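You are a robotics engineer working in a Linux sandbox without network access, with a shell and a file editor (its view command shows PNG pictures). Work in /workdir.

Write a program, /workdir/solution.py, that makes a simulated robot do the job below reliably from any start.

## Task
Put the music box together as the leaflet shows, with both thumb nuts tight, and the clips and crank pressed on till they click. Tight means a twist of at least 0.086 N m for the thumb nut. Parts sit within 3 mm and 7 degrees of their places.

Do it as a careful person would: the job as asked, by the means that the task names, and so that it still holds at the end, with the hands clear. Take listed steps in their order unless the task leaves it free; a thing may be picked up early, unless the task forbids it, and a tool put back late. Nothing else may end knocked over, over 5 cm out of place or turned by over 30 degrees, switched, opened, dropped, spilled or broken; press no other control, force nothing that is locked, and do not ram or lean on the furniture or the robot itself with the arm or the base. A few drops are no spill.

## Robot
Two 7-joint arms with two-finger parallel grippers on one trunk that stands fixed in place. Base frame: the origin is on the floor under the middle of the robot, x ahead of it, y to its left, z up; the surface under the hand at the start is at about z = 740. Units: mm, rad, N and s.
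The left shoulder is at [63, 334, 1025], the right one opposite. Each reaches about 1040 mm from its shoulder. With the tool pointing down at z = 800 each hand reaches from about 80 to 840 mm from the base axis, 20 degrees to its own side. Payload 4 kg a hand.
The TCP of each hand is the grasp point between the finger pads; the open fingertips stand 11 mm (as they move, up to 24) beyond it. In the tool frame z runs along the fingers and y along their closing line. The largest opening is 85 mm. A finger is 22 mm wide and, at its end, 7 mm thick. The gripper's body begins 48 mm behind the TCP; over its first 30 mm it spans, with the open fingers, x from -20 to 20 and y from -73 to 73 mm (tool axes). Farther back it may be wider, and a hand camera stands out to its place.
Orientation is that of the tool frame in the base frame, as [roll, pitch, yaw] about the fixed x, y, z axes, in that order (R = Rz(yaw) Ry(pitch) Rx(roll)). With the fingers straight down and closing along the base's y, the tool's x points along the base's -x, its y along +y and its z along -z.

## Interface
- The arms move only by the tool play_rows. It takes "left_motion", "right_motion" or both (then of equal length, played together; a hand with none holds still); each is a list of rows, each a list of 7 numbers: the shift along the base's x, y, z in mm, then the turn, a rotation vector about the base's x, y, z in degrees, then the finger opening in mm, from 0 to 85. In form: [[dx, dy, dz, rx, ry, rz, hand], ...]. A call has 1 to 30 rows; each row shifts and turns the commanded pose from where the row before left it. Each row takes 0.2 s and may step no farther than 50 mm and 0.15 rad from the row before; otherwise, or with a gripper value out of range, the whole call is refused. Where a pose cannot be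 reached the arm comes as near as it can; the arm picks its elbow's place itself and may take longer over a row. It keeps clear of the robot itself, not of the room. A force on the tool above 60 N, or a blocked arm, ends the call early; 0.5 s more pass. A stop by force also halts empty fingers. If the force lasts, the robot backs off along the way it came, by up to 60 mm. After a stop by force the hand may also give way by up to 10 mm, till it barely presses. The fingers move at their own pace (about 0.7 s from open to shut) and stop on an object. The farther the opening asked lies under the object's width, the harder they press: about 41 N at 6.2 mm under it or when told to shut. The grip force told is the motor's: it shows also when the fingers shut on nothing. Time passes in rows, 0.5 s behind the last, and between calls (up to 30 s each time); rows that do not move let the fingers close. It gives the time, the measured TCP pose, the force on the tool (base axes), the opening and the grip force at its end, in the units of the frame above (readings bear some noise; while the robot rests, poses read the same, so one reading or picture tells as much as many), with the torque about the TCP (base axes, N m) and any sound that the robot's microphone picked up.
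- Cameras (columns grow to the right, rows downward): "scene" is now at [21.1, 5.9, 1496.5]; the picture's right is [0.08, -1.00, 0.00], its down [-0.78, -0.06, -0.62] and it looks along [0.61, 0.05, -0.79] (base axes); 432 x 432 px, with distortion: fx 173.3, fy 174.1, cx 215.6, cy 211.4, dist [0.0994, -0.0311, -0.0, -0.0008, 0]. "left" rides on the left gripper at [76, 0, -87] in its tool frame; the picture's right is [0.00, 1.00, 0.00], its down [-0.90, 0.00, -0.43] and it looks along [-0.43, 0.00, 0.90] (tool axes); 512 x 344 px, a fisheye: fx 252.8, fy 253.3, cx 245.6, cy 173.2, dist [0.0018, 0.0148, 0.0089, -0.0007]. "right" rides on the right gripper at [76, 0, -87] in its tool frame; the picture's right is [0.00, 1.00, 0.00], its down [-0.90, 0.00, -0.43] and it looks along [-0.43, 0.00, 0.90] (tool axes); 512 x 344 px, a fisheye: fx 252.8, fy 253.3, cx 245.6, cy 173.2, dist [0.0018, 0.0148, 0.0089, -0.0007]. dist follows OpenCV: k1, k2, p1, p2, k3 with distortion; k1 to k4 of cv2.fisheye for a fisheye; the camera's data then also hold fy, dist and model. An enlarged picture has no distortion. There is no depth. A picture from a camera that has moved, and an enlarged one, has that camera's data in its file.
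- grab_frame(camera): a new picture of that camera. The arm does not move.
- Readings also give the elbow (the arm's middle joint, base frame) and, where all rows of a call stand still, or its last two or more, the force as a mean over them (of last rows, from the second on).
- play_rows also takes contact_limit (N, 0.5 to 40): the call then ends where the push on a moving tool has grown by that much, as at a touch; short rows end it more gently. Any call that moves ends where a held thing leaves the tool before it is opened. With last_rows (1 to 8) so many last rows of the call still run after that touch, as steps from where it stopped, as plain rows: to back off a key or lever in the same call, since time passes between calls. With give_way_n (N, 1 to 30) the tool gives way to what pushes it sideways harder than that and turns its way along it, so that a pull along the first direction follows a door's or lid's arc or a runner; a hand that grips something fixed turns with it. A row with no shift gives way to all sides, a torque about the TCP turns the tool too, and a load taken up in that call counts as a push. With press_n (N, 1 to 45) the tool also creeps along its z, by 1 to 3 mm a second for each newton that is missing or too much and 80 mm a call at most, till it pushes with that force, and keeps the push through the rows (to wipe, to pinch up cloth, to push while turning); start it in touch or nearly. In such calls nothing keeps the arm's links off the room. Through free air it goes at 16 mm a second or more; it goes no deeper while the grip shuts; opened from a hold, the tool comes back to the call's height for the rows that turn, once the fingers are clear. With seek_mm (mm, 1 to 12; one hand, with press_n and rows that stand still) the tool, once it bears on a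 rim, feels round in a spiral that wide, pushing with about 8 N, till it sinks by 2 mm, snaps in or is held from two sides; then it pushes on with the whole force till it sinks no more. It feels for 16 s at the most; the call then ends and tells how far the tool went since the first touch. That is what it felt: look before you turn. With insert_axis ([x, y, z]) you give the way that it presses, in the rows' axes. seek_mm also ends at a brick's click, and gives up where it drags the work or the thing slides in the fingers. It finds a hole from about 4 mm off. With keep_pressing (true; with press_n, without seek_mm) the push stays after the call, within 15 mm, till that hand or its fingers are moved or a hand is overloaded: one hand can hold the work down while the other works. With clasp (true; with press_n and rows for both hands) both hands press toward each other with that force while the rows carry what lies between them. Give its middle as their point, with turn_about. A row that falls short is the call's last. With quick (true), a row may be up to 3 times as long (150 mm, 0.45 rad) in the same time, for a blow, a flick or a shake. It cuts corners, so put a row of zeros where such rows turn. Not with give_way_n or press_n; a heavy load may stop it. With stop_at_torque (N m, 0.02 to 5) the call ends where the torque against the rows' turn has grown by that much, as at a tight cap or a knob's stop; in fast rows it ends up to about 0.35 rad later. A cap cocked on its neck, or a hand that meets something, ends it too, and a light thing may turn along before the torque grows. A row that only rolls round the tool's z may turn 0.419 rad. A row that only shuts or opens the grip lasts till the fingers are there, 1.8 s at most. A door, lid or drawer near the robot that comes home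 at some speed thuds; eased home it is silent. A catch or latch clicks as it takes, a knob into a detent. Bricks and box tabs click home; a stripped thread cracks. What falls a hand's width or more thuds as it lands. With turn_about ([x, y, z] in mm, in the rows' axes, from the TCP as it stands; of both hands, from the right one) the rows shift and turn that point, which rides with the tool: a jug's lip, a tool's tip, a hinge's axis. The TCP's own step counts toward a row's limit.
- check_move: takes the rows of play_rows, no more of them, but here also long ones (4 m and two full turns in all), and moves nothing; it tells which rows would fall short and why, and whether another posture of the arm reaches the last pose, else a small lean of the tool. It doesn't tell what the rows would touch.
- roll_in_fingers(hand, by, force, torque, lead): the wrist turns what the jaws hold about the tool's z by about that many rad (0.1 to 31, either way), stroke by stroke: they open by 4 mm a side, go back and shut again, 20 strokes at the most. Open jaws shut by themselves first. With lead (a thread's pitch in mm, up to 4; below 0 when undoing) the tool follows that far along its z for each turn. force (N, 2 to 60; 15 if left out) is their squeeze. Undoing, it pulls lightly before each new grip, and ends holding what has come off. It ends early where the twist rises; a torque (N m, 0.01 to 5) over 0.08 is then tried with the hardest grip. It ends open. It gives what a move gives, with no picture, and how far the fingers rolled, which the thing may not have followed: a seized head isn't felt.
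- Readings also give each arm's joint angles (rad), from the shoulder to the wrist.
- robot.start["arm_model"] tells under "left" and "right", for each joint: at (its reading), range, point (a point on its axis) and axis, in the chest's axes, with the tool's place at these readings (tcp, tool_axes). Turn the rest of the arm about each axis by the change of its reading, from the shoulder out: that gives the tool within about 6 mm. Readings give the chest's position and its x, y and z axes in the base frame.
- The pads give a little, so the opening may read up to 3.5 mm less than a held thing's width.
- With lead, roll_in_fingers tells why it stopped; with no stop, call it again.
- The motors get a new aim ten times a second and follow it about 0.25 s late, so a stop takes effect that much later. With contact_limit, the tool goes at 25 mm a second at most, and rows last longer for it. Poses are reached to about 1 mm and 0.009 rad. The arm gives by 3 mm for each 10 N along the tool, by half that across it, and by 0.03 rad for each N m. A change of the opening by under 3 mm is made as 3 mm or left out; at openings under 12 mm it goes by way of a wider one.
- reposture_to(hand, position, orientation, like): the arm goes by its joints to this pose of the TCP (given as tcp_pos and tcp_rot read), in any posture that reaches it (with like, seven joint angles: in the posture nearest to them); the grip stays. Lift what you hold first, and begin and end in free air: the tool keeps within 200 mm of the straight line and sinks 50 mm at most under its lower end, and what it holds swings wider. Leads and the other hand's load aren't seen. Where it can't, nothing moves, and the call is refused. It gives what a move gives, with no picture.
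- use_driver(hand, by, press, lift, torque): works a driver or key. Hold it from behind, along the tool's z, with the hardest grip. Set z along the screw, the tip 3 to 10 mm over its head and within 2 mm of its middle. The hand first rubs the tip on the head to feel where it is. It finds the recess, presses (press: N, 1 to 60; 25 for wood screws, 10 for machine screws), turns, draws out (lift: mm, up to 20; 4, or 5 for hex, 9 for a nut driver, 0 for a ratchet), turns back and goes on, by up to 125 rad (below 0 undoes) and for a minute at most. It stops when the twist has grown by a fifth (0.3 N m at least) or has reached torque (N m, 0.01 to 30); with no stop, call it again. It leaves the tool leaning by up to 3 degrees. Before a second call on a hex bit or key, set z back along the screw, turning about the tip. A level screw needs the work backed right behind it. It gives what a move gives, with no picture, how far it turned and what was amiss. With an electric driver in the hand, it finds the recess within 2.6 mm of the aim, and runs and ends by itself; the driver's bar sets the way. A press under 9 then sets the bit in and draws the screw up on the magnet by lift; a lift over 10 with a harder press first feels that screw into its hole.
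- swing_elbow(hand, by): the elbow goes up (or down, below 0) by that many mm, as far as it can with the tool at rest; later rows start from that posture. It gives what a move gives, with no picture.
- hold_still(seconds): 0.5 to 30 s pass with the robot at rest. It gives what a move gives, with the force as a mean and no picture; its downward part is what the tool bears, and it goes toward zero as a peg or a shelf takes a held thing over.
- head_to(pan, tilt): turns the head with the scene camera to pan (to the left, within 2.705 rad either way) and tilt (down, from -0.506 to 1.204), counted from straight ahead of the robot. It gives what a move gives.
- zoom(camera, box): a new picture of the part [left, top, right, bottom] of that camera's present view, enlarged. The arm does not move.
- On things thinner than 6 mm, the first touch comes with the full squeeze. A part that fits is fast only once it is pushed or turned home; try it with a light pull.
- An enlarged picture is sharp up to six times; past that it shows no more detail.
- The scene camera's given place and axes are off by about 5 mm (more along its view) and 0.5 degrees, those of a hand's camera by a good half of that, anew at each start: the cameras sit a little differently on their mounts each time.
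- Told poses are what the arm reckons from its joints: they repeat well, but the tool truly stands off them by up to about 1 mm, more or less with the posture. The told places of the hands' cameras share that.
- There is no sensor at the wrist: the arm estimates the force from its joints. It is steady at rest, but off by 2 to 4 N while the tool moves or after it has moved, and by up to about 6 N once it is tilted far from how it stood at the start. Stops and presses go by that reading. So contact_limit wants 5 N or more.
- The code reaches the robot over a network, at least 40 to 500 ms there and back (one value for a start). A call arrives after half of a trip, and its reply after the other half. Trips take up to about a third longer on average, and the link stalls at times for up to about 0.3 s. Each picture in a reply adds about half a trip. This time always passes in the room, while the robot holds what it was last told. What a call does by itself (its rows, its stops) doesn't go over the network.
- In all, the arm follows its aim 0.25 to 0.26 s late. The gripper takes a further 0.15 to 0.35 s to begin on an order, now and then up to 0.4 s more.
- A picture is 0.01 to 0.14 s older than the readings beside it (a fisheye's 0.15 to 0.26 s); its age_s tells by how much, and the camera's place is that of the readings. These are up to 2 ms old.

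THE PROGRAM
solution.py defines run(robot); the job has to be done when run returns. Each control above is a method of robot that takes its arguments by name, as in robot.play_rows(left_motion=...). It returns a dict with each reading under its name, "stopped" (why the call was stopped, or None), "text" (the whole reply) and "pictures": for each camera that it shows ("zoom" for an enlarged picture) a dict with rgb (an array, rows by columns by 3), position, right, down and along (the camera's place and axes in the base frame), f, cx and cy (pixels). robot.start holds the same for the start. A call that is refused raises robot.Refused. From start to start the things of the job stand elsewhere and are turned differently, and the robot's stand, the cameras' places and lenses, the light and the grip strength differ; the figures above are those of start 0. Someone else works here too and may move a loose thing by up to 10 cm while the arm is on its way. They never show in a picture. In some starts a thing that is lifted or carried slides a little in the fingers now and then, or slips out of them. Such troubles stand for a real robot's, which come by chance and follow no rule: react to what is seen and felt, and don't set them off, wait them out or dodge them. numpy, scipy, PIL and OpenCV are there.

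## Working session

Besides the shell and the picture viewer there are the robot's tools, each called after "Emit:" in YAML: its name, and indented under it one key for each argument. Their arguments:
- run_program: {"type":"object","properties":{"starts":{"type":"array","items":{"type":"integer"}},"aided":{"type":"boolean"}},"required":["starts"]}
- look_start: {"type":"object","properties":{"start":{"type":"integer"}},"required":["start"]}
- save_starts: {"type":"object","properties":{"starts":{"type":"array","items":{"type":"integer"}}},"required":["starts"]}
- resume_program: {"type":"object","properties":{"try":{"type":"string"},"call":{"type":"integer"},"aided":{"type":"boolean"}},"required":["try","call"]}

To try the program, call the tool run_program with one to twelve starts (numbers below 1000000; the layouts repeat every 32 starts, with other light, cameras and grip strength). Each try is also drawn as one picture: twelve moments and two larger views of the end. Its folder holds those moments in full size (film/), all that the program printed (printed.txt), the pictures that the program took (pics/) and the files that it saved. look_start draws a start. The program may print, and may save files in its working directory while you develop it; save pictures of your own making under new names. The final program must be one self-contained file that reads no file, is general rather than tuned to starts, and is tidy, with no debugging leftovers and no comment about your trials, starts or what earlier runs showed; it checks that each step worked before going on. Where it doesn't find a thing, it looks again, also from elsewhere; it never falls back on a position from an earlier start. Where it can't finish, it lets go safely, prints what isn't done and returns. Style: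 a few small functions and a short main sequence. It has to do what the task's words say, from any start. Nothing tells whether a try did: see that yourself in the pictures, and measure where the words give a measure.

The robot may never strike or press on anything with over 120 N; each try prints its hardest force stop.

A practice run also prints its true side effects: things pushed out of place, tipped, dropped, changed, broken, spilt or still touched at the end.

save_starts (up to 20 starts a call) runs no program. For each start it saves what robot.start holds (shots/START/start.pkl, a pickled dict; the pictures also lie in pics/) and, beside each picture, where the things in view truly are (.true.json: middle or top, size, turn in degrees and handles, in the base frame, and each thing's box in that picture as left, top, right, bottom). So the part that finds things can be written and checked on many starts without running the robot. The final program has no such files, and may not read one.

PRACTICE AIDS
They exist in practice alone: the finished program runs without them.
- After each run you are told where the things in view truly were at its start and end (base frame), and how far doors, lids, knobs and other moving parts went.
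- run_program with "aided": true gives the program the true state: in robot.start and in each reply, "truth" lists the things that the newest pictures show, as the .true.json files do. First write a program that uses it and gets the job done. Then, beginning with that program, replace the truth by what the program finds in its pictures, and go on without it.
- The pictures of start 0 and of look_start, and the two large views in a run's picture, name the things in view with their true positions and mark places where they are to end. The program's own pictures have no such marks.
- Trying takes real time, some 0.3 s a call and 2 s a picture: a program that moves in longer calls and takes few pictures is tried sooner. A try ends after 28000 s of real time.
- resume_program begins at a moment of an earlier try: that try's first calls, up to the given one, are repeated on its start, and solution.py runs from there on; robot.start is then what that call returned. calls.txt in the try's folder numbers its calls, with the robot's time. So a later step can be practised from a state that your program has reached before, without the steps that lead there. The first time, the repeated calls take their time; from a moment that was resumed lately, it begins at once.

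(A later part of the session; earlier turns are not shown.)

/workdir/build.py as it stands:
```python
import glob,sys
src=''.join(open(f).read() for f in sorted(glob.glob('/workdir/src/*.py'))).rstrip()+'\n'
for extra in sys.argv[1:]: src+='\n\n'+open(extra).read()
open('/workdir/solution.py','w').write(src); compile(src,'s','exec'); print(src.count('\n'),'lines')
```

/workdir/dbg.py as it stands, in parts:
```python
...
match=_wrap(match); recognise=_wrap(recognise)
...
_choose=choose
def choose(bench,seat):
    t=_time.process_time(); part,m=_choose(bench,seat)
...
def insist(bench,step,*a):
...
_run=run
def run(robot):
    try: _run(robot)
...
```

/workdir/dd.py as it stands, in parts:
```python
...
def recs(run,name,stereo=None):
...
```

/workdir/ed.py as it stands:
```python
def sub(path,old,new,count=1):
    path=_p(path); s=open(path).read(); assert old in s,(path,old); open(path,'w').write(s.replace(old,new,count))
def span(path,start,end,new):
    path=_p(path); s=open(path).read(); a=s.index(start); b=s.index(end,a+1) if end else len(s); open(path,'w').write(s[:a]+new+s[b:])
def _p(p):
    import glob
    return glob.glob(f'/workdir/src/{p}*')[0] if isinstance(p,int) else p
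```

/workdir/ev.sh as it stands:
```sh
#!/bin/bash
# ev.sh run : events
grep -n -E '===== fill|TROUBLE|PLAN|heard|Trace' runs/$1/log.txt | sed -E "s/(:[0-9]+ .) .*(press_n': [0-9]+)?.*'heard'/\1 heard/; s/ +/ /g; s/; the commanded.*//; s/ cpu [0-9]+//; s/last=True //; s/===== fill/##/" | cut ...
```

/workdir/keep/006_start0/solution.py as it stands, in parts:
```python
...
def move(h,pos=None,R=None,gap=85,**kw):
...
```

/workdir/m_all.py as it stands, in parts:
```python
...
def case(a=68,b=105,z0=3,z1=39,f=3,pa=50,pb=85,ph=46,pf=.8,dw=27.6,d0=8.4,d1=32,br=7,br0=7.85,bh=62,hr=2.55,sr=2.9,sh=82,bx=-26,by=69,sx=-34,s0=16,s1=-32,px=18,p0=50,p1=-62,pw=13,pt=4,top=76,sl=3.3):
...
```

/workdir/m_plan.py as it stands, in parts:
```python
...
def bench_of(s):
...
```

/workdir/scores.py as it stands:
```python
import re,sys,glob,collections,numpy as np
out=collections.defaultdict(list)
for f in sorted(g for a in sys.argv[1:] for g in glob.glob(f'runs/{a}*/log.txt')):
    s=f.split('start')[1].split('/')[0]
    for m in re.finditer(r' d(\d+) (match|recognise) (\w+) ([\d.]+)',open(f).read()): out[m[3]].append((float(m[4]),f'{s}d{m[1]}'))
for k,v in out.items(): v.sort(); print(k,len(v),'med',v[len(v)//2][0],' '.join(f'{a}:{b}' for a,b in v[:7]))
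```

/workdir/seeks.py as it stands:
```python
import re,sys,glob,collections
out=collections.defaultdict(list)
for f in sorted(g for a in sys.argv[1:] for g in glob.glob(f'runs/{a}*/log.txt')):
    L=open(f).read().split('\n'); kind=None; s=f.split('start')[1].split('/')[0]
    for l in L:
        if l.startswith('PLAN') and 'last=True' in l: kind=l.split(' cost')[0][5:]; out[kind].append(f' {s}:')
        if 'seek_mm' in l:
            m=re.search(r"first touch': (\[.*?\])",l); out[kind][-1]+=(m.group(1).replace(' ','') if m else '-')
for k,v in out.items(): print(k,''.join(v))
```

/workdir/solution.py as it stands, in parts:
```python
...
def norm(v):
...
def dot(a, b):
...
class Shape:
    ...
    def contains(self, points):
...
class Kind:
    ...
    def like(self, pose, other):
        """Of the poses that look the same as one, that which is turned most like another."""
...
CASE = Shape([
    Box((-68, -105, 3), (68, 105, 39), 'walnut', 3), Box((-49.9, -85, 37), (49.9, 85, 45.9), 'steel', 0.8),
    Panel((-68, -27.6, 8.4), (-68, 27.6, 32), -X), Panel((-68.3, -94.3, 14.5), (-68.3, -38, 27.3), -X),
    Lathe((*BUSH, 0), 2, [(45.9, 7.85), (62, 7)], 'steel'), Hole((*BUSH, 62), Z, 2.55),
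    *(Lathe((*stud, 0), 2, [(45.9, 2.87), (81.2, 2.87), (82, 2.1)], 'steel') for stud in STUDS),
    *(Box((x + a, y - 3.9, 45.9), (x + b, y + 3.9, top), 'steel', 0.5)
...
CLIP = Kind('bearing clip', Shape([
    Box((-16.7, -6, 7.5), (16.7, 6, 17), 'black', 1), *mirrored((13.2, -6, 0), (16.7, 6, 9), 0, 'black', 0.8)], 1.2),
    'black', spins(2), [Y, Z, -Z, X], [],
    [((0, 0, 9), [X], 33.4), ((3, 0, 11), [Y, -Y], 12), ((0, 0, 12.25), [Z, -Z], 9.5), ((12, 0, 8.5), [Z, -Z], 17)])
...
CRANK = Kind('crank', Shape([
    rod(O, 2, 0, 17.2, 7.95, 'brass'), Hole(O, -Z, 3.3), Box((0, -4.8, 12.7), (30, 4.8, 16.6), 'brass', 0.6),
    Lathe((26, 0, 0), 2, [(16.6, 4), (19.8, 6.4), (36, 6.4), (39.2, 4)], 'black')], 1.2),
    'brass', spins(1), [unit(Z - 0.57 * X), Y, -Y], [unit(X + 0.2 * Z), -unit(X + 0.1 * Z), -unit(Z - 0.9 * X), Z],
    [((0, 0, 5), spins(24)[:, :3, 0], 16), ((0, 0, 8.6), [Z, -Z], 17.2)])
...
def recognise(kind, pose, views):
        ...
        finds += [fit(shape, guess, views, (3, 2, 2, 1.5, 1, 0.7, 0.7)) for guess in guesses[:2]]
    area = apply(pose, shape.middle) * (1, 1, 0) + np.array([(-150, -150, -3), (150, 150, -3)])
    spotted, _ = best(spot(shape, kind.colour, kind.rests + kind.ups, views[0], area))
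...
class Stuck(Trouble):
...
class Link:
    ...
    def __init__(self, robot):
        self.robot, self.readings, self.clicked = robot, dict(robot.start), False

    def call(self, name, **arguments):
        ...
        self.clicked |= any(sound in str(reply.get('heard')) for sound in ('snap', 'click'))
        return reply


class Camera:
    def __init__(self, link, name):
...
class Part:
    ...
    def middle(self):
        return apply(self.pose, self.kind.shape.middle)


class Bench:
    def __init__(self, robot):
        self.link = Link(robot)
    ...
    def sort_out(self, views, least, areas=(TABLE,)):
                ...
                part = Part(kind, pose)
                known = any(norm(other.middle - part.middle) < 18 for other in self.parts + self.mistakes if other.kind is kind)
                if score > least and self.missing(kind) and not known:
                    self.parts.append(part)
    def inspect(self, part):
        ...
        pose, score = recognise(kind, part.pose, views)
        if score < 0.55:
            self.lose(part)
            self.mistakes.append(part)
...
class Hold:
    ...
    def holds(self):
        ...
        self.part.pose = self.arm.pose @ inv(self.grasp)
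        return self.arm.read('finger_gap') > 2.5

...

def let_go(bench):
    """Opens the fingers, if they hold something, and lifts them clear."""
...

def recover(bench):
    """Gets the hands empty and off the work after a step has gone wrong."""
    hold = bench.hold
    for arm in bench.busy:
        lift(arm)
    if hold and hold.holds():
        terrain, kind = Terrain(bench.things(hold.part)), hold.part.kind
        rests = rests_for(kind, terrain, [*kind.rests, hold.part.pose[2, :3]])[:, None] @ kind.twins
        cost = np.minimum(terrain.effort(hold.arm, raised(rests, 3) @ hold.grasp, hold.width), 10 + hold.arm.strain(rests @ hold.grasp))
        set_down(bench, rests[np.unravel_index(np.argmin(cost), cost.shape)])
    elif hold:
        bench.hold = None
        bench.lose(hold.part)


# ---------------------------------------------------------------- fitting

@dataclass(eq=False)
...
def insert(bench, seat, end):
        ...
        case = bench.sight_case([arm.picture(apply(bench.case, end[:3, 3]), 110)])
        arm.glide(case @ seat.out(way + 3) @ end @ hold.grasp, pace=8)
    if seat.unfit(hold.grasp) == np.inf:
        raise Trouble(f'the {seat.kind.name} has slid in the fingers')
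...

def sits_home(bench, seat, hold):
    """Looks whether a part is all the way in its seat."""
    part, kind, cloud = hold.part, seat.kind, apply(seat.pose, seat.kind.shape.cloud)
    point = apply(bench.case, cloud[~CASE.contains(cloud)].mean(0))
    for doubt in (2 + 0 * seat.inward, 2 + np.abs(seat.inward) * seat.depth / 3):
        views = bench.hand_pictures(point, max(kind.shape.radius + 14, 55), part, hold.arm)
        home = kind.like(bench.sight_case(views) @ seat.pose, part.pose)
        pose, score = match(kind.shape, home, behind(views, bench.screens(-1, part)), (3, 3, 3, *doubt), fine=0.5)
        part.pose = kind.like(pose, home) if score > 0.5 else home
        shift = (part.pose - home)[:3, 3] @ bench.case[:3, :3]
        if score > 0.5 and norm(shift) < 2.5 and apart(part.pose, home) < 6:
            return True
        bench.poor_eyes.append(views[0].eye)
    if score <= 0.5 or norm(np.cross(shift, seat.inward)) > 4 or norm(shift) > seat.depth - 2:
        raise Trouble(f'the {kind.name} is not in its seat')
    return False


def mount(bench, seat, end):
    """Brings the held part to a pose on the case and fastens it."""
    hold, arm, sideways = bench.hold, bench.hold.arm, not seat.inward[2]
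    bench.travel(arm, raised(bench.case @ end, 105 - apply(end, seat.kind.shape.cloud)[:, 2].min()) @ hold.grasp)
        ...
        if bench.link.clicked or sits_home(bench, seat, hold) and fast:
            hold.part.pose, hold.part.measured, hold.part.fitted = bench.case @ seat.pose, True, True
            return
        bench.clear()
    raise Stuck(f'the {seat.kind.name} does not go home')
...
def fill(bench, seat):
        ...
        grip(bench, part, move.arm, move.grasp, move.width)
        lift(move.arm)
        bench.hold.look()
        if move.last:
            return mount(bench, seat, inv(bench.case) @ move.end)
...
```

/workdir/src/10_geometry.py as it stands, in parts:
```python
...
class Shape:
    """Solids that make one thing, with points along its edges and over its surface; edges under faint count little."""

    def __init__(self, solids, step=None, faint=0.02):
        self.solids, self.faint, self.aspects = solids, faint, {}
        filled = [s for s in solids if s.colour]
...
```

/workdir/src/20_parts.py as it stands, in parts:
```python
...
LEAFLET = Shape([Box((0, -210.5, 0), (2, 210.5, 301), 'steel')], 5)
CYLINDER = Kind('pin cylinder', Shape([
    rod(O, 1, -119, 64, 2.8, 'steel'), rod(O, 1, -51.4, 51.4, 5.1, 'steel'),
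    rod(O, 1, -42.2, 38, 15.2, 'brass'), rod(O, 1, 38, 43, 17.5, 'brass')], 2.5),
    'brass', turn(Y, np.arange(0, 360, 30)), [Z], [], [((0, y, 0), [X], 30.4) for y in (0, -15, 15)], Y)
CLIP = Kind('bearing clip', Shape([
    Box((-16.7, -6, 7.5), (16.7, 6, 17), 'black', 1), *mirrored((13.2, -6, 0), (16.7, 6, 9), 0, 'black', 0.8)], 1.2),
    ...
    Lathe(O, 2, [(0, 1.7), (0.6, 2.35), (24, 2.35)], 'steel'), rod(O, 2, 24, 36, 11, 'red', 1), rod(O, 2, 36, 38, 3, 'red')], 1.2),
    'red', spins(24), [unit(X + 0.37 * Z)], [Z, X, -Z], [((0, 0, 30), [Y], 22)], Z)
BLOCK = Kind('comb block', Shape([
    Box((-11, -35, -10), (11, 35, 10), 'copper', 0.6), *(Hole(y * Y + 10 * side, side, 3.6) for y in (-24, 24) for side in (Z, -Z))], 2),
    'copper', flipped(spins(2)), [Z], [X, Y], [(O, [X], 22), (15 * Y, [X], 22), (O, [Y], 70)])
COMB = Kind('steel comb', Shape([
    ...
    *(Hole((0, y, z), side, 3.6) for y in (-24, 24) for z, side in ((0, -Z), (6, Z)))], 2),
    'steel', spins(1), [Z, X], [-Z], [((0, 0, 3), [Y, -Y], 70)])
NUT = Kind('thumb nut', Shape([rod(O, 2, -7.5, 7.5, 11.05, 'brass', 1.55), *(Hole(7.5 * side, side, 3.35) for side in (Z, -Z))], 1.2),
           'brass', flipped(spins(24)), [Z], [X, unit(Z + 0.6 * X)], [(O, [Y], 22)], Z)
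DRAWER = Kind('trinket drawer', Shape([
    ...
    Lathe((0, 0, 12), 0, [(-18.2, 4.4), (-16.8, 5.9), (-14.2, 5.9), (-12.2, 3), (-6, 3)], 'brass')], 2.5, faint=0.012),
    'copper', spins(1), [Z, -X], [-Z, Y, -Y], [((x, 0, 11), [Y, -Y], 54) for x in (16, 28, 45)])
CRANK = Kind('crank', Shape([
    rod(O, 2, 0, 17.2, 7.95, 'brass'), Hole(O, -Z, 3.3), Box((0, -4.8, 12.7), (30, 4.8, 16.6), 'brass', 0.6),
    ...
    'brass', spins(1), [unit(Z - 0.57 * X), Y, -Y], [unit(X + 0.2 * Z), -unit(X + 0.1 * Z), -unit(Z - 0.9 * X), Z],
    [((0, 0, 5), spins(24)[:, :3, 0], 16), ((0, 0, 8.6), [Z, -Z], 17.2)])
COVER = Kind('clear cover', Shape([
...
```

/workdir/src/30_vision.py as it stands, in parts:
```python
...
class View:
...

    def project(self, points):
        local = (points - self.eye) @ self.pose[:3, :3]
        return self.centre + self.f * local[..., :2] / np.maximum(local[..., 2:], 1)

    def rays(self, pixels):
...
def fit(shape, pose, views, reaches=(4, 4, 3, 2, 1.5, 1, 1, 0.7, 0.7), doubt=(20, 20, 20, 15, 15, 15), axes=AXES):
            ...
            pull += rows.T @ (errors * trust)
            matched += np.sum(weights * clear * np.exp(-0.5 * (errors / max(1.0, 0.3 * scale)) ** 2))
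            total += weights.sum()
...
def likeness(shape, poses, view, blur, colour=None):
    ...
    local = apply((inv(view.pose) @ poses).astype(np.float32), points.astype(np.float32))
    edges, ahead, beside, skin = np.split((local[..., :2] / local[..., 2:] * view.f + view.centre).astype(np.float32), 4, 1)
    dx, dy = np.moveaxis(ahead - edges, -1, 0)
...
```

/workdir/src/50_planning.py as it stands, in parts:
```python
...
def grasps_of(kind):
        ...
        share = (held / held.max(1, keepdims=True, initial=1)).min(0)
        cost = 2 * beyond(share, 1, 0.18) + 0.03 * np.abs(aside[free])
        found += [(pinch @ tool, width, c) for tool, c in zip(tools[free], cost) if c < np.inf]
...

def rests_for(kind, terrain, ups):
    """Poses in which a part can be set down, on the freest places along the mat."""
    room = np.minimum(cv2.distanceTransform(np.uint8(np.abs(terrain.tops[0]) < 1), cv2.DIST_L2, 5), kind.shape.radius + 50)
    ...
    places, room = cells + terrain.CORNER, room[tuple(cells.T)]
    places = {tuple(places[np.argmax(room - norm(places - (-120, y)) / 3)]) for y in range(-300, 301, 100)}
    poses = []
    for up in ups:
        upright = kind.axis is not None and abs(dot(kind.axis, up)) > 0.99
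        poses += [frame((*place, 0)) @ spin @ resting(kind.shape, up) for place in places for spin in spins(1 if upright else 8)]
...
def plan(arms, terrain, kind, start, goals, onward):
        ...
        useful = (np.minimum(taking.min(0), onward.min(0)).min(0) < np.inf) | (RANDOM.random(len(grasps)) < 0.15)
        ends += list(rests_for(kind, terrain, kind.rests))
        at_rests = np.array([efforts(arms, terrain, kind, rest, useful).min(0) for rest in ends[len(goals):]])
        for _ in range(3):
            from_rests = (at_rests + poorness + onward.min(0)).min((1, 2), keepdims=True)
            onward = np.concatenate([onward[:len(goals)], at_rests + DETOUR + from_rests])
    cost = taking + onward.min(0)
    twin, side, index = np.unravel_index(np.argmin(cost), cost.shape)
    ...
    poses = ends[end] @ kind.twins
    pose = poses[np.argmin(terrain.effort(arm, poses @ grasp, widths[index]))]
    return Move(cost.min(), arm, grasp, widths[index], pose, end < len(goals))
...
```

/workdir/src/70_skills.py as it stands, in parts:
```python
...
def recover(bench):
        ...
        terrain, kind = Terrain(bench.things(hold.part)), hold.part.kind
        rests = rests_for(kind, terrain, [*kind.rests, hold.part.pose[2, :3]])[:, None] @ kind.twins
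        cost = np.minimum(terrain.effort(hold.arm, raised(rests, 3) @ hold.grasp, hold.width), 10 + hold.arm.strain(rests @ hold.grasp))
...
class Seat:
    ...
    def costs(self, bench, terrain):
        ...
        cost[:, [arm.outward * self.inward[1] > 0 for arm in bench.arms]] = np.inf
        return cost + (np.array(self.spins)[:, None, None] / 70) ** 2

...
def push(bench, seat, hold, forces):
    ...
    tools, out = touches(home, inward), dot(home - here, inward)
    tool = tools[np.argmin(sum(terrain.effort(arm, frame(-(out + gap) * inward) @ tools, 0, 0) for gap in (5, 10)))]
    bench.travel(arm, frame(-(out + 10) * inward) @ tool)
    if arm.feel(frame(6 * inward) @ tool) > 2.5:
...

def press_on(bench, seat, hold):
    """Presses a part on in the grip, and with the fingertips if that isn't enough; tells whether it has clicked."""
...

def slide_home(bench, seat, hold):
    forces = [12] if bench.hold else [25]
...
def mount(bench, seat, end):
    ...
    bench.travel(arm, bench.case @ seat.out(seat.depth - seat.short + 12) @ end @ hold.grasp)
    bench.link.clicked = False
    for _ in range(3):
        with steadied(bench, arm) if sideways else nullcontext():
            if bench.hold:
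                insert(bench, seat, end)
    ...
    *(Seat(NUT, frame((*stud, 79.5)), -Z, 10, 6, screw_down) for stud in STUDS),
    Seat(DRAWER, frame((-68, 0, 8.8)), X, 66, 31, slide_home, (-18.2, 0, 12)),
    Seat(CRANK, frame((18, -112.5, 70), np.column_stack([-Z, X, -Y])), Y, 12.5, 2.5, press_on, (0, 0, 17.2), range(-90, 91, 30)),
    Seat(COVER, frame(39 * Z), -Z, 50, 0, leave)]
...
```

View /workdir/v/a.png

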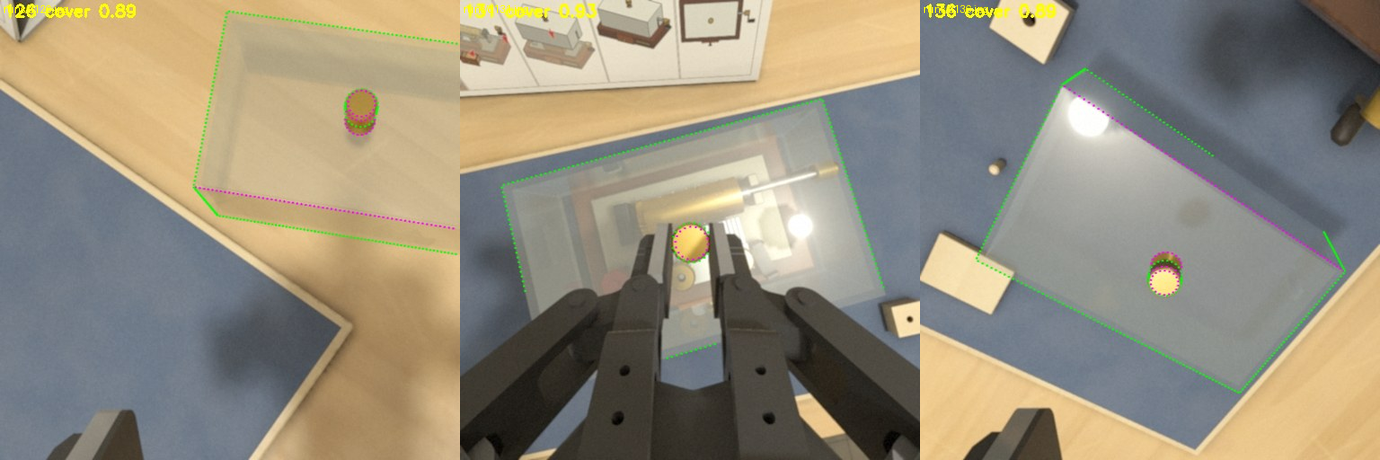

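```bash
cd /workdir
cat > t.py <<'EOF'
from ed import *
sub(10,'''"""Solids that make one thing, with points along its edges and over its surface; edges under faint count little."""

    def __init__(self, solids, step=None, faint=0.02):
        self.solids, self.faint, self.aspects = solids, faint, {}''','''"""Solids that make one thing, with points a step apart along its edges and over its surface.

    In a picture, its edges count little where they are weaker than faint, or farther off than rough (mm).
    """

    def __init__(self, solids, step=None, faint=0.02, rough=0.3):
        self.solids, self.faint, self.rough, self.aspects = solids, faint, rough, {}''')
sub(30,"max(1.0, 0.3 * scale)","max(1.0, shape.rough * scale)")
sub(30,"(local[..., :2] / local[..., 2:] * view.f + view.centre).astype(np.float32), 4, 1)","view.flatten(local).astype(np.float32), 4, 1)")
sub(30,'''    def project(self, points):
        local = (points - self.eye) @ self.pose[:3, :3]
        return self.centre + self.f * local[..., :2] / np.maximum(local[..., 2:], 1)
''','''    def flatten(self, local):
        return self.centre + self.f * local[..., :2] / np.maximum(local[..., 2:], 1)

    def project(self, points):
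        return self.flatten((points - self.eye) @ self.pose[:3, :3])
''')
span(20,"CYLINDER = ","CLIP = ",'''CYLINDER = Kind('pin cylinder', Shape([
    rod(O, 1, -119, 64, 2.4, 'steel'), rod(O, 1, -51.5, 51.2, 5.1, 'steel'),
    rod(O, 1, -42.2, 37.9, 15.7, 'brass'), rod(O, 1, 37.9, 42.7, 17.8, 'brass')], 2.5, rough=0.6),
    'brass', turn(Y, np.arange(0, 360, 30)), [Z], [], [((0, y, 0), [X], 31.4) for y in (0, -15, 15)], Y)
''')
sub(20,"[((0, 0, 30), [Y], 22)], Z)","[((0, 0, 30), [Y], 22), ((8, 0, 30), [Z, -Z], 12), ((0, 0, 10), [Y], 4.7)], Z)")
sub(20,"(O, [Y], 70)])","(O, [Y], 70), (O, [Z], 20)])")
sub(20,"[((0, 0, 3), [Y, -Y], 70)])","[((0, 0, 3), [Y, -Y], 70), *(((0, y, 3), [Z, -Z], 6) for y in (-24, 0, 24))])")
sub(20,"[(O, [Y], 22)], Z)","[(O, [Y], 22), (O, [Z], 15)], Z)")
sub(20,"((0, 0, 8.6), [Z, -Z], 17.2)","((26, 0, 28), spins(24)[:, :3, 0], 12.8), ((0, 0, 8.6), [Z, -Z], 17.2)")
sub(50,"rests_for(kind, terrain, kind.rests))","rests_for(kind, terrain, start))")
sub(50,'''def rests_for(kind, terrain, ups):
    """Poses in which a part can be set down, on the freest places along the mat."""''','''def rests_for(kind, terrain, pose):
    """Poses in which a part can be set down, on the freest places along the mat: as it usually lies, or as it does now."""''')
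sub(50,"    for up in ups:\n        upright","    for up in [*kind.rests, pose[2, :3]]:\n        upright")
sub(70,"[*kind.rests, hold.part.pose[2, :3]])","hold.part.pose)")
sub(70,"range(-90, 91, 30)","(0, -15, 15, -30, 30)")
sub(70,"/ 70) ** 2","/ 40) ** 2")
sub(70,"frame((-68, 0, 8.8))","frame((-68, 0, 10.4))")
sub(70,'''    bench.link.clicked = False
    for _ in range(3):
        with steadied(bench, arm) if sideways else nullcontext():
''','''    for _ in range(3):
        with steadied(bench, arm) if sideways else nullcontext():
            bench.link.clicked = False
''')
span(70,"def press_on","def slide_home",'''def push_on(bench, seat, hold):
    """Lets a part go and pushes it on with the fingertips; tells whether it has clicked."""
    let_go(bench)
    if not bench.link.clicked:
        push(bench, seat, hold, (20, 33, 45, 45))
    return bench.link.clicked


def press_on(bench, seat, hold):
    """The same, after a first try in the grip."""
    if bench.hold:
        bear_on(hold.arm, bench.case[:3, :3] @ seat.inward, (20, 33, 42))
    return push_on(bench, seat, hold)


''')
sub(70,"Y, 12.5, 2.5, press_on","Y, 12.5, 2.5, push_on")
sub(70,"    tool = tools[np.argmin(sum(terrain.effort(arm, frame(-(out + gap) * inward) @ tools, 0, 0) for gap in (5, 10)))]\n",
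"    cost = sum(terrain.effort(arm, frame(-(out + gap) * inward) @ tools, 0, 0) for gap in (5, 10))\n    tool = tools[np.argmin(cost + apart(tools, arm.pose) / 150)]\n")
EOF
python3 t.py && python3 build.py && cat > m_drop.py <<'EOF'
from m_plan import *
def staged(s,i):
    b=bench_of(s)
    for seat in SEATS[:i]:
        p=[p for p in b.parts if p.kind is seat.kind and not p.fitted][0]; p.pose=seat.pose; p.fitted=True
    loose=[p for p in b.parts if p.kind is SEATS[i].kind and not p.fitted]
    for p in loose[1:]: b.parts.remove(p)
    return b,SEATS[i],loose[0]
def chain(b,seat,part):
    o=''
    for i in range(5):
        try: part,m=choose(b,seat)
        except Trouble: return o+' FAIL'
        o+=f' {m.arm.name[0]}{m.cost:.1f}w{m.width:.0f}({between(-(part.pose@m.grasp)[:3,2],Z):.0f},{between(-(m.end@m.grasp)[:3,2],Z):.0f})'; part.pose=m.end
        if m.last: return o
    return o+' LOOP'
if __name__=='__main__':
  for i in map(int,sys.argv[2:]):
    b,seat,part=staged(int(sys.argv[1]),i); k=seat.kind; t=Terrain(b.things(part))
    for up in k.rests+k.ups:
        part.pose=frame((-150,60*np.sign(part.middle[1]),0))@turn(Z,RANDOM.uniform(0,360))@resting(k.shape,up); t0=time.time()
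        print(k.name,up.round(1),chain(b,seat,part),f'{time.time()-t0:.0f}s',flush=True)
EOF
(python3 m_drop.py 9 3 4 5 8 > /tmp/a.txt & python3 m_drop.py 9 7 9 > /tmp/b.txt; wait; cat /tmp/a.txt /tmp/b.txt)
```

```text
1597 lines
flywheel [0.9 0.  0.3]  l0.7w22(25,45) 2s
flywheel [0. 0. 1.]  l0.0w22(0,0) 3s
flywheel [1. 0. 0.]  l1.3w22(30,60) 2s
flywheel [-0. -0. -1.]  l7.0w22(60,50) l0.7w22(25,45) 16s
comb block [0. 0. 1.]  l0.3w70(0,0) 1s
comb block [1. 0. 0.]  l2.6w70(45,45) 14s
comb block [0. 1. 0.]  l4.1w22(45,45) l0.4w70(0,0) 29s
steel comb [0. 0. 1.]  l1.1w70(0,0) 0s
steel comb [1. 0. 0.]  FAIL 12s
steel comb [-0. -0. -1.]  FAIL 3s
trinket drawer [0. 0. 1.]  r0.9w54(0,0) 1s
trinket drawer [-1. -0. -0.]  r5.0w54(30,60) l0.9w54(0,0) 4s
trinket drawer [-0. -0. -1.]  l7.6w54(30,60) r4.0w54(45,45) r0.9w54(0,0) 10s
trinket drawer [0. 1. 0.]  FAIL 0s
trinket drawer [-0. -1. -0.]  FAIL 0s
thumb nut [0. 0. 1.]  r0.1w22(0,0) 5s
thumb nut [1. 0. 0.]  r4.3w22(30,60) l0.2w22(0,0) 76s
thumb nut [0.5 0.  0.9]  r0.6w22(31,0) 4s
crank [-0.5  0.   0.9]  r0.5w13(30,30) 4s
crank [0. 1. 0.]  l7.1w17(0,0) l5.3w13(45,52) r0.6w13(30,30) 34s
crank [-0. -1. -0.]  r4.8w16(15,45) 15s
crank [1.  0.  0.2]  r4.5w13(49,60) r0.6w13(30,30) 27s
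crank [-1.  -0.  -0.1]  r0.1w16(6,0) 3s
crank [ 0.7 -0.  -0.7]  FAIL 23s
crank [0. 0. 1.]  l2.1w13(15,15) r0.4w13(30,30) 58s
```

```bash
cd /workdir && cat > t.py <<'EOF'
from ed import *
sub(20,"[((x, 0, 11), [Y, -Y], 54) for x in (16, 28, 45)])","\n    [((x, 0, 11), [Y, -Y], 54) for x in (16, 28, 45)] + [((20, y, 11), [Z, -Z], 22) for y in (-20, 20)])")
sub(20,"[-Z, Y, -Y], \n","[-Z, Y, -Y],\n")
span(50,"        at_rests = np.array","    cost = taking + onward.min(0)",'''        leaving, retaking = (np.array([efforts(arms, terrain, kind, raised(rest, drop), useful).min(0) for rest in ends[len(goals):]])
                             for drop in (3, 0))
        leaving = np.minimum(leaving + 1, retaking)
        for _ in range(3):
            from_rests = (retaking + poorness + onward.min(0)).min((1, 2), keepdims=True)
            onward = np.concatenate([onward[:len(goals)], leaving + DETOUR + from_rests])
''')
sub(50,'''    poses = []
    for up in [*kind.rests, pose[2, :3]]:
''','''    poses, usual = [], between((pose @ kind.twins)[:, None, 2, :3], np.array(kind.rests)).min() < 25
    for up in kind.rests if usual else [*kind.rests, pose[2, :3]]:
''')
sub(50,"for y in range(-300, 301, 100)}","for y in range(-280, 281, 140)}")
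sub(20,"'brass', flipped(spins(24))","'brass', flipped(spins(18))")
EOF
python3 t.py && python3 build.py && (python3 m_drop.py 9 5 8 1 > /tmp/a.txt & python3 m_drop.py 9 9 > /tmp/b.txt; wait; cat /tmp/a.txt /tmp/b.txt)
```

```text
1600 lines
steel comb [0. 0. 1.]  l1.0w70(0,0) 0s
steel comb [1. 0. 0.]  r8.2w70(30,60) r1.4w70(0,0) 11s
steel comb [-0. -0. -1.]  FAIL 4s
trinket drawer [0. 0. 1.]  l1.0w54(0,0) 1s
trinket drawer [-1. -0. -0.]  r4.5w54(45,45) l1.0w54(0,0) 5s
trinket drawer [-0. -0. -1.]  l9.1w54(0,0) r7.5w54(45,45) r4.0w54(45,45) l1.0w54(0,0) 26s
trinket drawer [0. 1. 0.]  l8.4w22(45,45) r4.2w54(45,45) l1.0w54(0,0) 11s
trinket drawer [-0. -1. -0.]  r8.4w22(30,60) l4.8w54(45,45) l1.0w54(0,0) 11s
bearing clip [0. 1. 0.]  r3.1w33(45,45) 11s
bearing clip [0. 0. 1.]  l0.3w33(0,0) 1s
bearing clip [-0. -0. -1.]  r8.2w33(45,135) l2.5w33(45,45) 24s
bearing clip [1. 0. 0.]  r5.7w12(0,0) r3.9w12(45,45) l0.3w33(0,0) 38s
crank [-0.5  0.   0.9]  r0.8w13(15,45) 4s
crank [0. 1. 0.]  l7.6w13(0,0) r5.5w13(45,52) r0.4w13(30,30) 43s
crank [-0. -1. -0.]  r4.7w13(21,47) 20s
crank [1.  0.  0.2]  l5.0w13(49,60) r0.6w13(45,15) 39s
crank [-1.  -0.  -0.1]  r0.1w16(6,0) 3s
crank [ 0.7 -0.  -0.7]  r14.0w16(43,61) r5.5w13(21,47) 54s
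crank [0. 0. 1.]  r1.4w13(45,45) 3s
```

```bash
cd /workdir && cat > t.py <<'EOF'
from ed import *
sub(50,"terrain.effort(arm, poses @ grasp, widths[index])","terrain.effort(arm, raised(poses, 3) @ grasp, widths[index])")
sub(50,"2 * beyond(share, 1, 0.18)","2.5 * beyond(share, 1, 0.1)")
EOF
python3 t.py && cat > m_drop2.py <<'EOF'
from m_drop import *
for i in map(int,sys.argv[2:]):
    b,seat,part=staged(int(sys.argv[1]),i); k=seat.kind; t=Terrain(b.things(part)); n=0; bad=[]; rng=np.random.default_rng(1); tries=0
    ups=(k.rests*2+k.ups)
    while n<40 and tries<20000:
        tries+=1; up=ups[rng.integers(len(ups))]
        p=frame((rng.uniform(-1,1)*(75+k.shape.radius),rng.uniform(-1,1)*(112+k.shape.radius),0))@turn(Z,rng.uniform(0,360))@resting(k.shape,up)
        h=-t.room(p,k.shape.cloud,0); under=t.tops[0][t.cells(apply(p,k.shape.middle))]
        if not(abs(h)<1 or abs(h-46)<1) or abs(under-h)>1: continue
        n+=1; p=raised(p,h); c=(efforts(b.arms,t,k,p)+grasps_of(k)[2]).min()
        if c==np.inf: bad.append(f'{apply(p,k.shape.middle).round().astype(int)}{up.round().astype(int)}')
    print(k.name,len(bad),'of',n,*bad[:6],flush=True)
EOF
(python3 m_drop2.py 9 0 2 3 4 5 > /tmp/a.txt & python3 m_drop2.py 9 7 8 9 > /tmp/b.txt; wait; cat /tmp/a.txt /tmp/b.txt)
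```

```text
pin cylinder 0 of 40
bearing clip 5 of 40 [   9 -124    9][ 0  0 -1] [89  4  8][0 0 1] [  49 -124    6][0 1 0] [87 11  6][0 1 0] [87 67  9][ 0  0 -1]
flywheel 0 of 40
comb block 1 of 40 [106   5  11][1 0 0]
steel comb 6 of 40 [ -3 148   3][0 0 1] [114  79   3][ 0  0 -1] [108  12   3][0 0 1] [114 -29   3][0 0 1] [108 -72   3][ 0  0 -1] [-110 -102    3][0 0 1]
thumb nut 3 of 40 [82  4 11][1 0 0] [ 1 71 53][0 0 1] [  46 -118   11][1 0 0]
trinket drawer 2 of 40 [112 -49  14][0 0 1] [ 13 139  14][ 0  0 -1]
crank 2 of 40 [  10 -132    8][ 0 -1  0] [  18 -133    8][0 1 0]
```

```bash
cd /workdir && cat > t.py <<'EOF'
from ed import *
sub(30,"    area = apply(pose, shape.middle) * (1, 1, 0) + np.array([(-150, -150, -3), (150, 150, -3)])",
"    area = apply(pose, shape.cloud).min(0) + np.array([(-150, -150, 0), (250, 250, 0)])")
sub(40,"self.robot, self.readings, self.clicked = robot, dict(robot.start), False","self.robot, self.readings, self.clicked, self.popped = robot, dict(robot.start), False, False")
sub(40,"        return reply\n\n\nclass Camera","        self.popped |= 'pop' in str(reply.get('heard'))\n        return reply\n\n\nclass Camera")
sub(60,"        if score < 0.55:\n            self.lose(part)","        if score < 0.55 or Part(kind, pose).among(other for other in self.parts if other is not part):\n            self.lose(part)")
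sub(60,'''        return apply(self.pose, self.kind.shape.middle)
''','''        return apply(self.pose, self.kind.shape.middle)

    def among(self, parts):
        return any(other.kind is self.kind and norm(other.middle - self.middle) < 12 for other in parts)
''')
sub(60,'''                known = any(norm(other.middle - part.middle) < 18 for other in self.parts + self.mistakes if other.kind is kind)
                if score > least and self.missing(kind) and not known:''','''                if score > least and self.missing(kind) and not part.among(self.parts + self.mistakes):''')
sub(70,"return self.arm.read('finger_gap') > 2.5","return self.arm.read('finger_gap') > 2 and self.arm.read('grip_force') > 10")
sub(70,'''def let_go(bench):''','''def pick_up(bench):
    """Lifts the gripped part, aslant if it lies on the table under an overhang, and measures how it is held."""
    hold = bench.hold
    shifts = np.multiply.outer((0, 12, 24) if hold.part.middle[2] < 35 else [0], spins(8)[:, :3, 0]).reshape(-1, 3)
    tools = frame(shifts) @ backed(hold.arm.pose, 30)
    room = Terrain(bench.things(hold.part)).room(tools, np.vstack([*hand_points(hold.width, 0), hold.load()]), 2)
    hold.arm.feel(tools[np.argmax(np.minimum(room, 0))], 15)
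    hold.look()


def let_go(bench):''')
sub(70,"        lift(move.arm)\n        bench.hold.look()\n","        pick_up(bench)\n")
span(70,"def recover(","# ---------------------------------------------------------------- fitting",'''def recover(bench):
    """Gets the hands empty and off the work after a step has gone wrong."""
    for arm in bench.busy:
        lift(arm)
    if not bench.hold:
        return
    hold, arm, part = bench.hold, bench.hold.arm, bench.hold.part
    terrain = Terrain(bench.things(part))
    if hold.holds():
        rests = (rests_for(part.kind, terrain, part.pose)[:, None] @ part.kind.twins).reshape(-1, 4, 4)
        tools = raised(rests, 3) @ hold.grasp
        set_down(bench, rests[np.argmin(np.minimum(terrain.effort(arm, tools, hold.width), 10 + arm.strain(tools) + tools[:, 2, 2]))])
    else:
        bench.hold, part.pose = None, raised(part.pose, -terrain.room(part.pose, part.kind.shape.cloud, 0))


''')
sub(70,'''        arm.glide(case @ seat.out(way + 3) @ end @ hold.grasp, pace=8)
''','''        start = case @ seat.out(way + 3) @ end @ hold.grasp
        if norm((start - arm.pose)[:3, 3]) > 20:
            bench.travel(arm, seat.out(9) @ start)
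        arm.glide(start, pace=8)
''')
span(70,"def sits_home","def mount",'''def sits_home(bench, seat, hold):
    """Looks, from a second side if in doubt, whether a part is all the way in its seat."""
    arm, part, kind, cloud = hold.arm, hold.part, seat.kind, apply(seat.pose, seat.kind.shape.cloud)
    point = apply(bench.case, cloud[~CASE.contains(cloud)].mean(0))
    for doubt in (np.full(3, 2), 2 + np.abs(seat.inward) * seat.depth / 3):
        views = bench.hand_pictures(point, max(kind.shape.radius + 14, 55), part, arm)
        case = bench.sight_case([*views, arm.picture(apply(bench.case, 45 * Z), 130)])
        home = kind.like(case @ seat.pose, part.pose)
        pose, score = match(kind.shape, home, behind(views, bench.screens(-1, part)), (3, 3, 3, *doubt), fine=0.5)
        part.pose = kind.like(pose, home) if score > 0.5 else home
        shift = (part.pose - home)[:3, 3] @ case[:3, :3]
        out = -dot(shift, seat.inward) if score > 0.5 and norm(np.cross(shift, seat.inward)) < 4.5 else np.inf
        if out < 2.5 and apart(part.pose, home) < 6:
            return True
        bench.poor_eyes.append(views[0].eye)
    if out > seat.depth - 2:
        raise Trouble(f'the {kind.name} is not in its seat')
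    return False


''')
sub(70,"bench.case @ seat.pose, True, True\n            return\n","bench.case @ seat.pose, True, True\n            return hold\n")
span(70,"def run(robot)",None,'''def press_again(bench, done):
    """After something has popped off: presses on what has clicked before, and strikes off what has left its seat."""
    bench.link.popped = False
    for seat in [seat for seat in done if seat.kind in (CLIP, CRANK)]:
        try:
            sits_home(bench, seat, done[seat])
            bench.clear()
            secure(bench, seat, done[seat])
        except Trouble:
            part = done.pop(seat).part
            part.fitted = part.measured = False


def run(robot):
    bench, done = Bench(robot), {}
    try:
        survey(bench)
        while seat := next((seat for seat in SEATS if seat not in done), None):
            done[seat] = insist(bench, fill, seat)
            if bench.link.popped:
                press_again(bench, done)
        print('The music box is put together.')
    except Trouble as trouble:
        print(f'Stopped: {trouble}. Not fitted: {", ".join(seat.kind.name for seat in SEATS if seat not in done)}.')
        with suppress(Trouble):
            recover(bench)
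    with suppress(Trouble):
        let_go(bench)
        bench.clear()
''')
span(70,"def mount(","def choose",'''def secure(bench, seat, hold, end=None):
    """Puts a part in, if it is still held, and fastens it; the case is held down against a push from the side."""
    with nullcontext() if seat.inward[2] else steadied(bench, hold.arm):
        bench.link.clicked = False
        if bench.hold:
            insert(bench, seat, end)
        return seat.fasten(bench, seat, hold)


def mount(bench, seat, end):
    """Brings the held part to a pose on the case, and works on it till it is heard or seen to be home."""
    hold, arm = bench.hold, bench.hold.arm
    bench.travel(arm, raised(bench.case @ end, 105 - apply(end, seat.kind.shape.cloud)[:, 2].min()) @ hold.grasp)
    hold.look()
    bench.sight_case([arm.picture(apply(bench.case, end[:3, 3]), 150)])
    bench.travel(arm, bench.case @ seat.out(seat.depth - seat.short + 12) @ end @ hold.grasp)
    for _ in range(3):
        fast = secure(bench, seat, hold, end)
        if bench.link.clicked or sits_home(bench, seat, hold) and fast:
            hold.part.pose, hold.part.measured, hold.part.fitted = bench.case @ seat.pose, True, True
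            return hold
        bench.clear()
    raise Stuck(f'the {seat.kind.name} does not go home')


''')
EOF
python3 t.py && python3 build.py dbg.py && python3 -m pyflakes solution.py 2>/dev/null | head; cat > m_f.py <<'EOF'
from dd import *
# can the case be found again after a move of up to 100 mm?
rng=np.random.default_rng(0); n=0; out=[]
for d in recs('014_start[37]','case',False):
    n+=1
    if n%4: continue
    a=rng.uniform(0,6.3); prior=frame(np.array([np.cos(a),np.sin(a),0])*rng.uniform(40,100))@d['pose']@turn(Z,rng.normal()*8)
    for turned,shifted in ((0.4,1.5),(4,15),(12,50)):
        p,s=match(CASE,prior,d['views'],(.3,.3,turned,shifted,shifted,1.5),'walnut' if shifted>5 else None,fine=.5)
        if s>.5: break
    out.append(f'{s:.2f}/{norm((p-d["pose"])[:3,3]):.0f}')
print(*out)
EOF
python3 m_f.py
```

```text
1717 lines
0.88/0 0.85/0 0.79/0 0.88/0 0.86/0 0.77/55 0.54/2 0.95/0 0.67/0 0.80/0 0.69/0 0.55/15 0.84/0 0.81/0 0.53/57
```

```bash
cd /workdir && wc -l src/*.py
```

```text
  328 src/10_geometry.py
  137 src/20_parts.py
  260 src/30_vision.py
  164 src/40_arms.py
  179 src/50_planning.py
  170 src/60_bench.py
  399 src/70_skills.py
 1637 total
```

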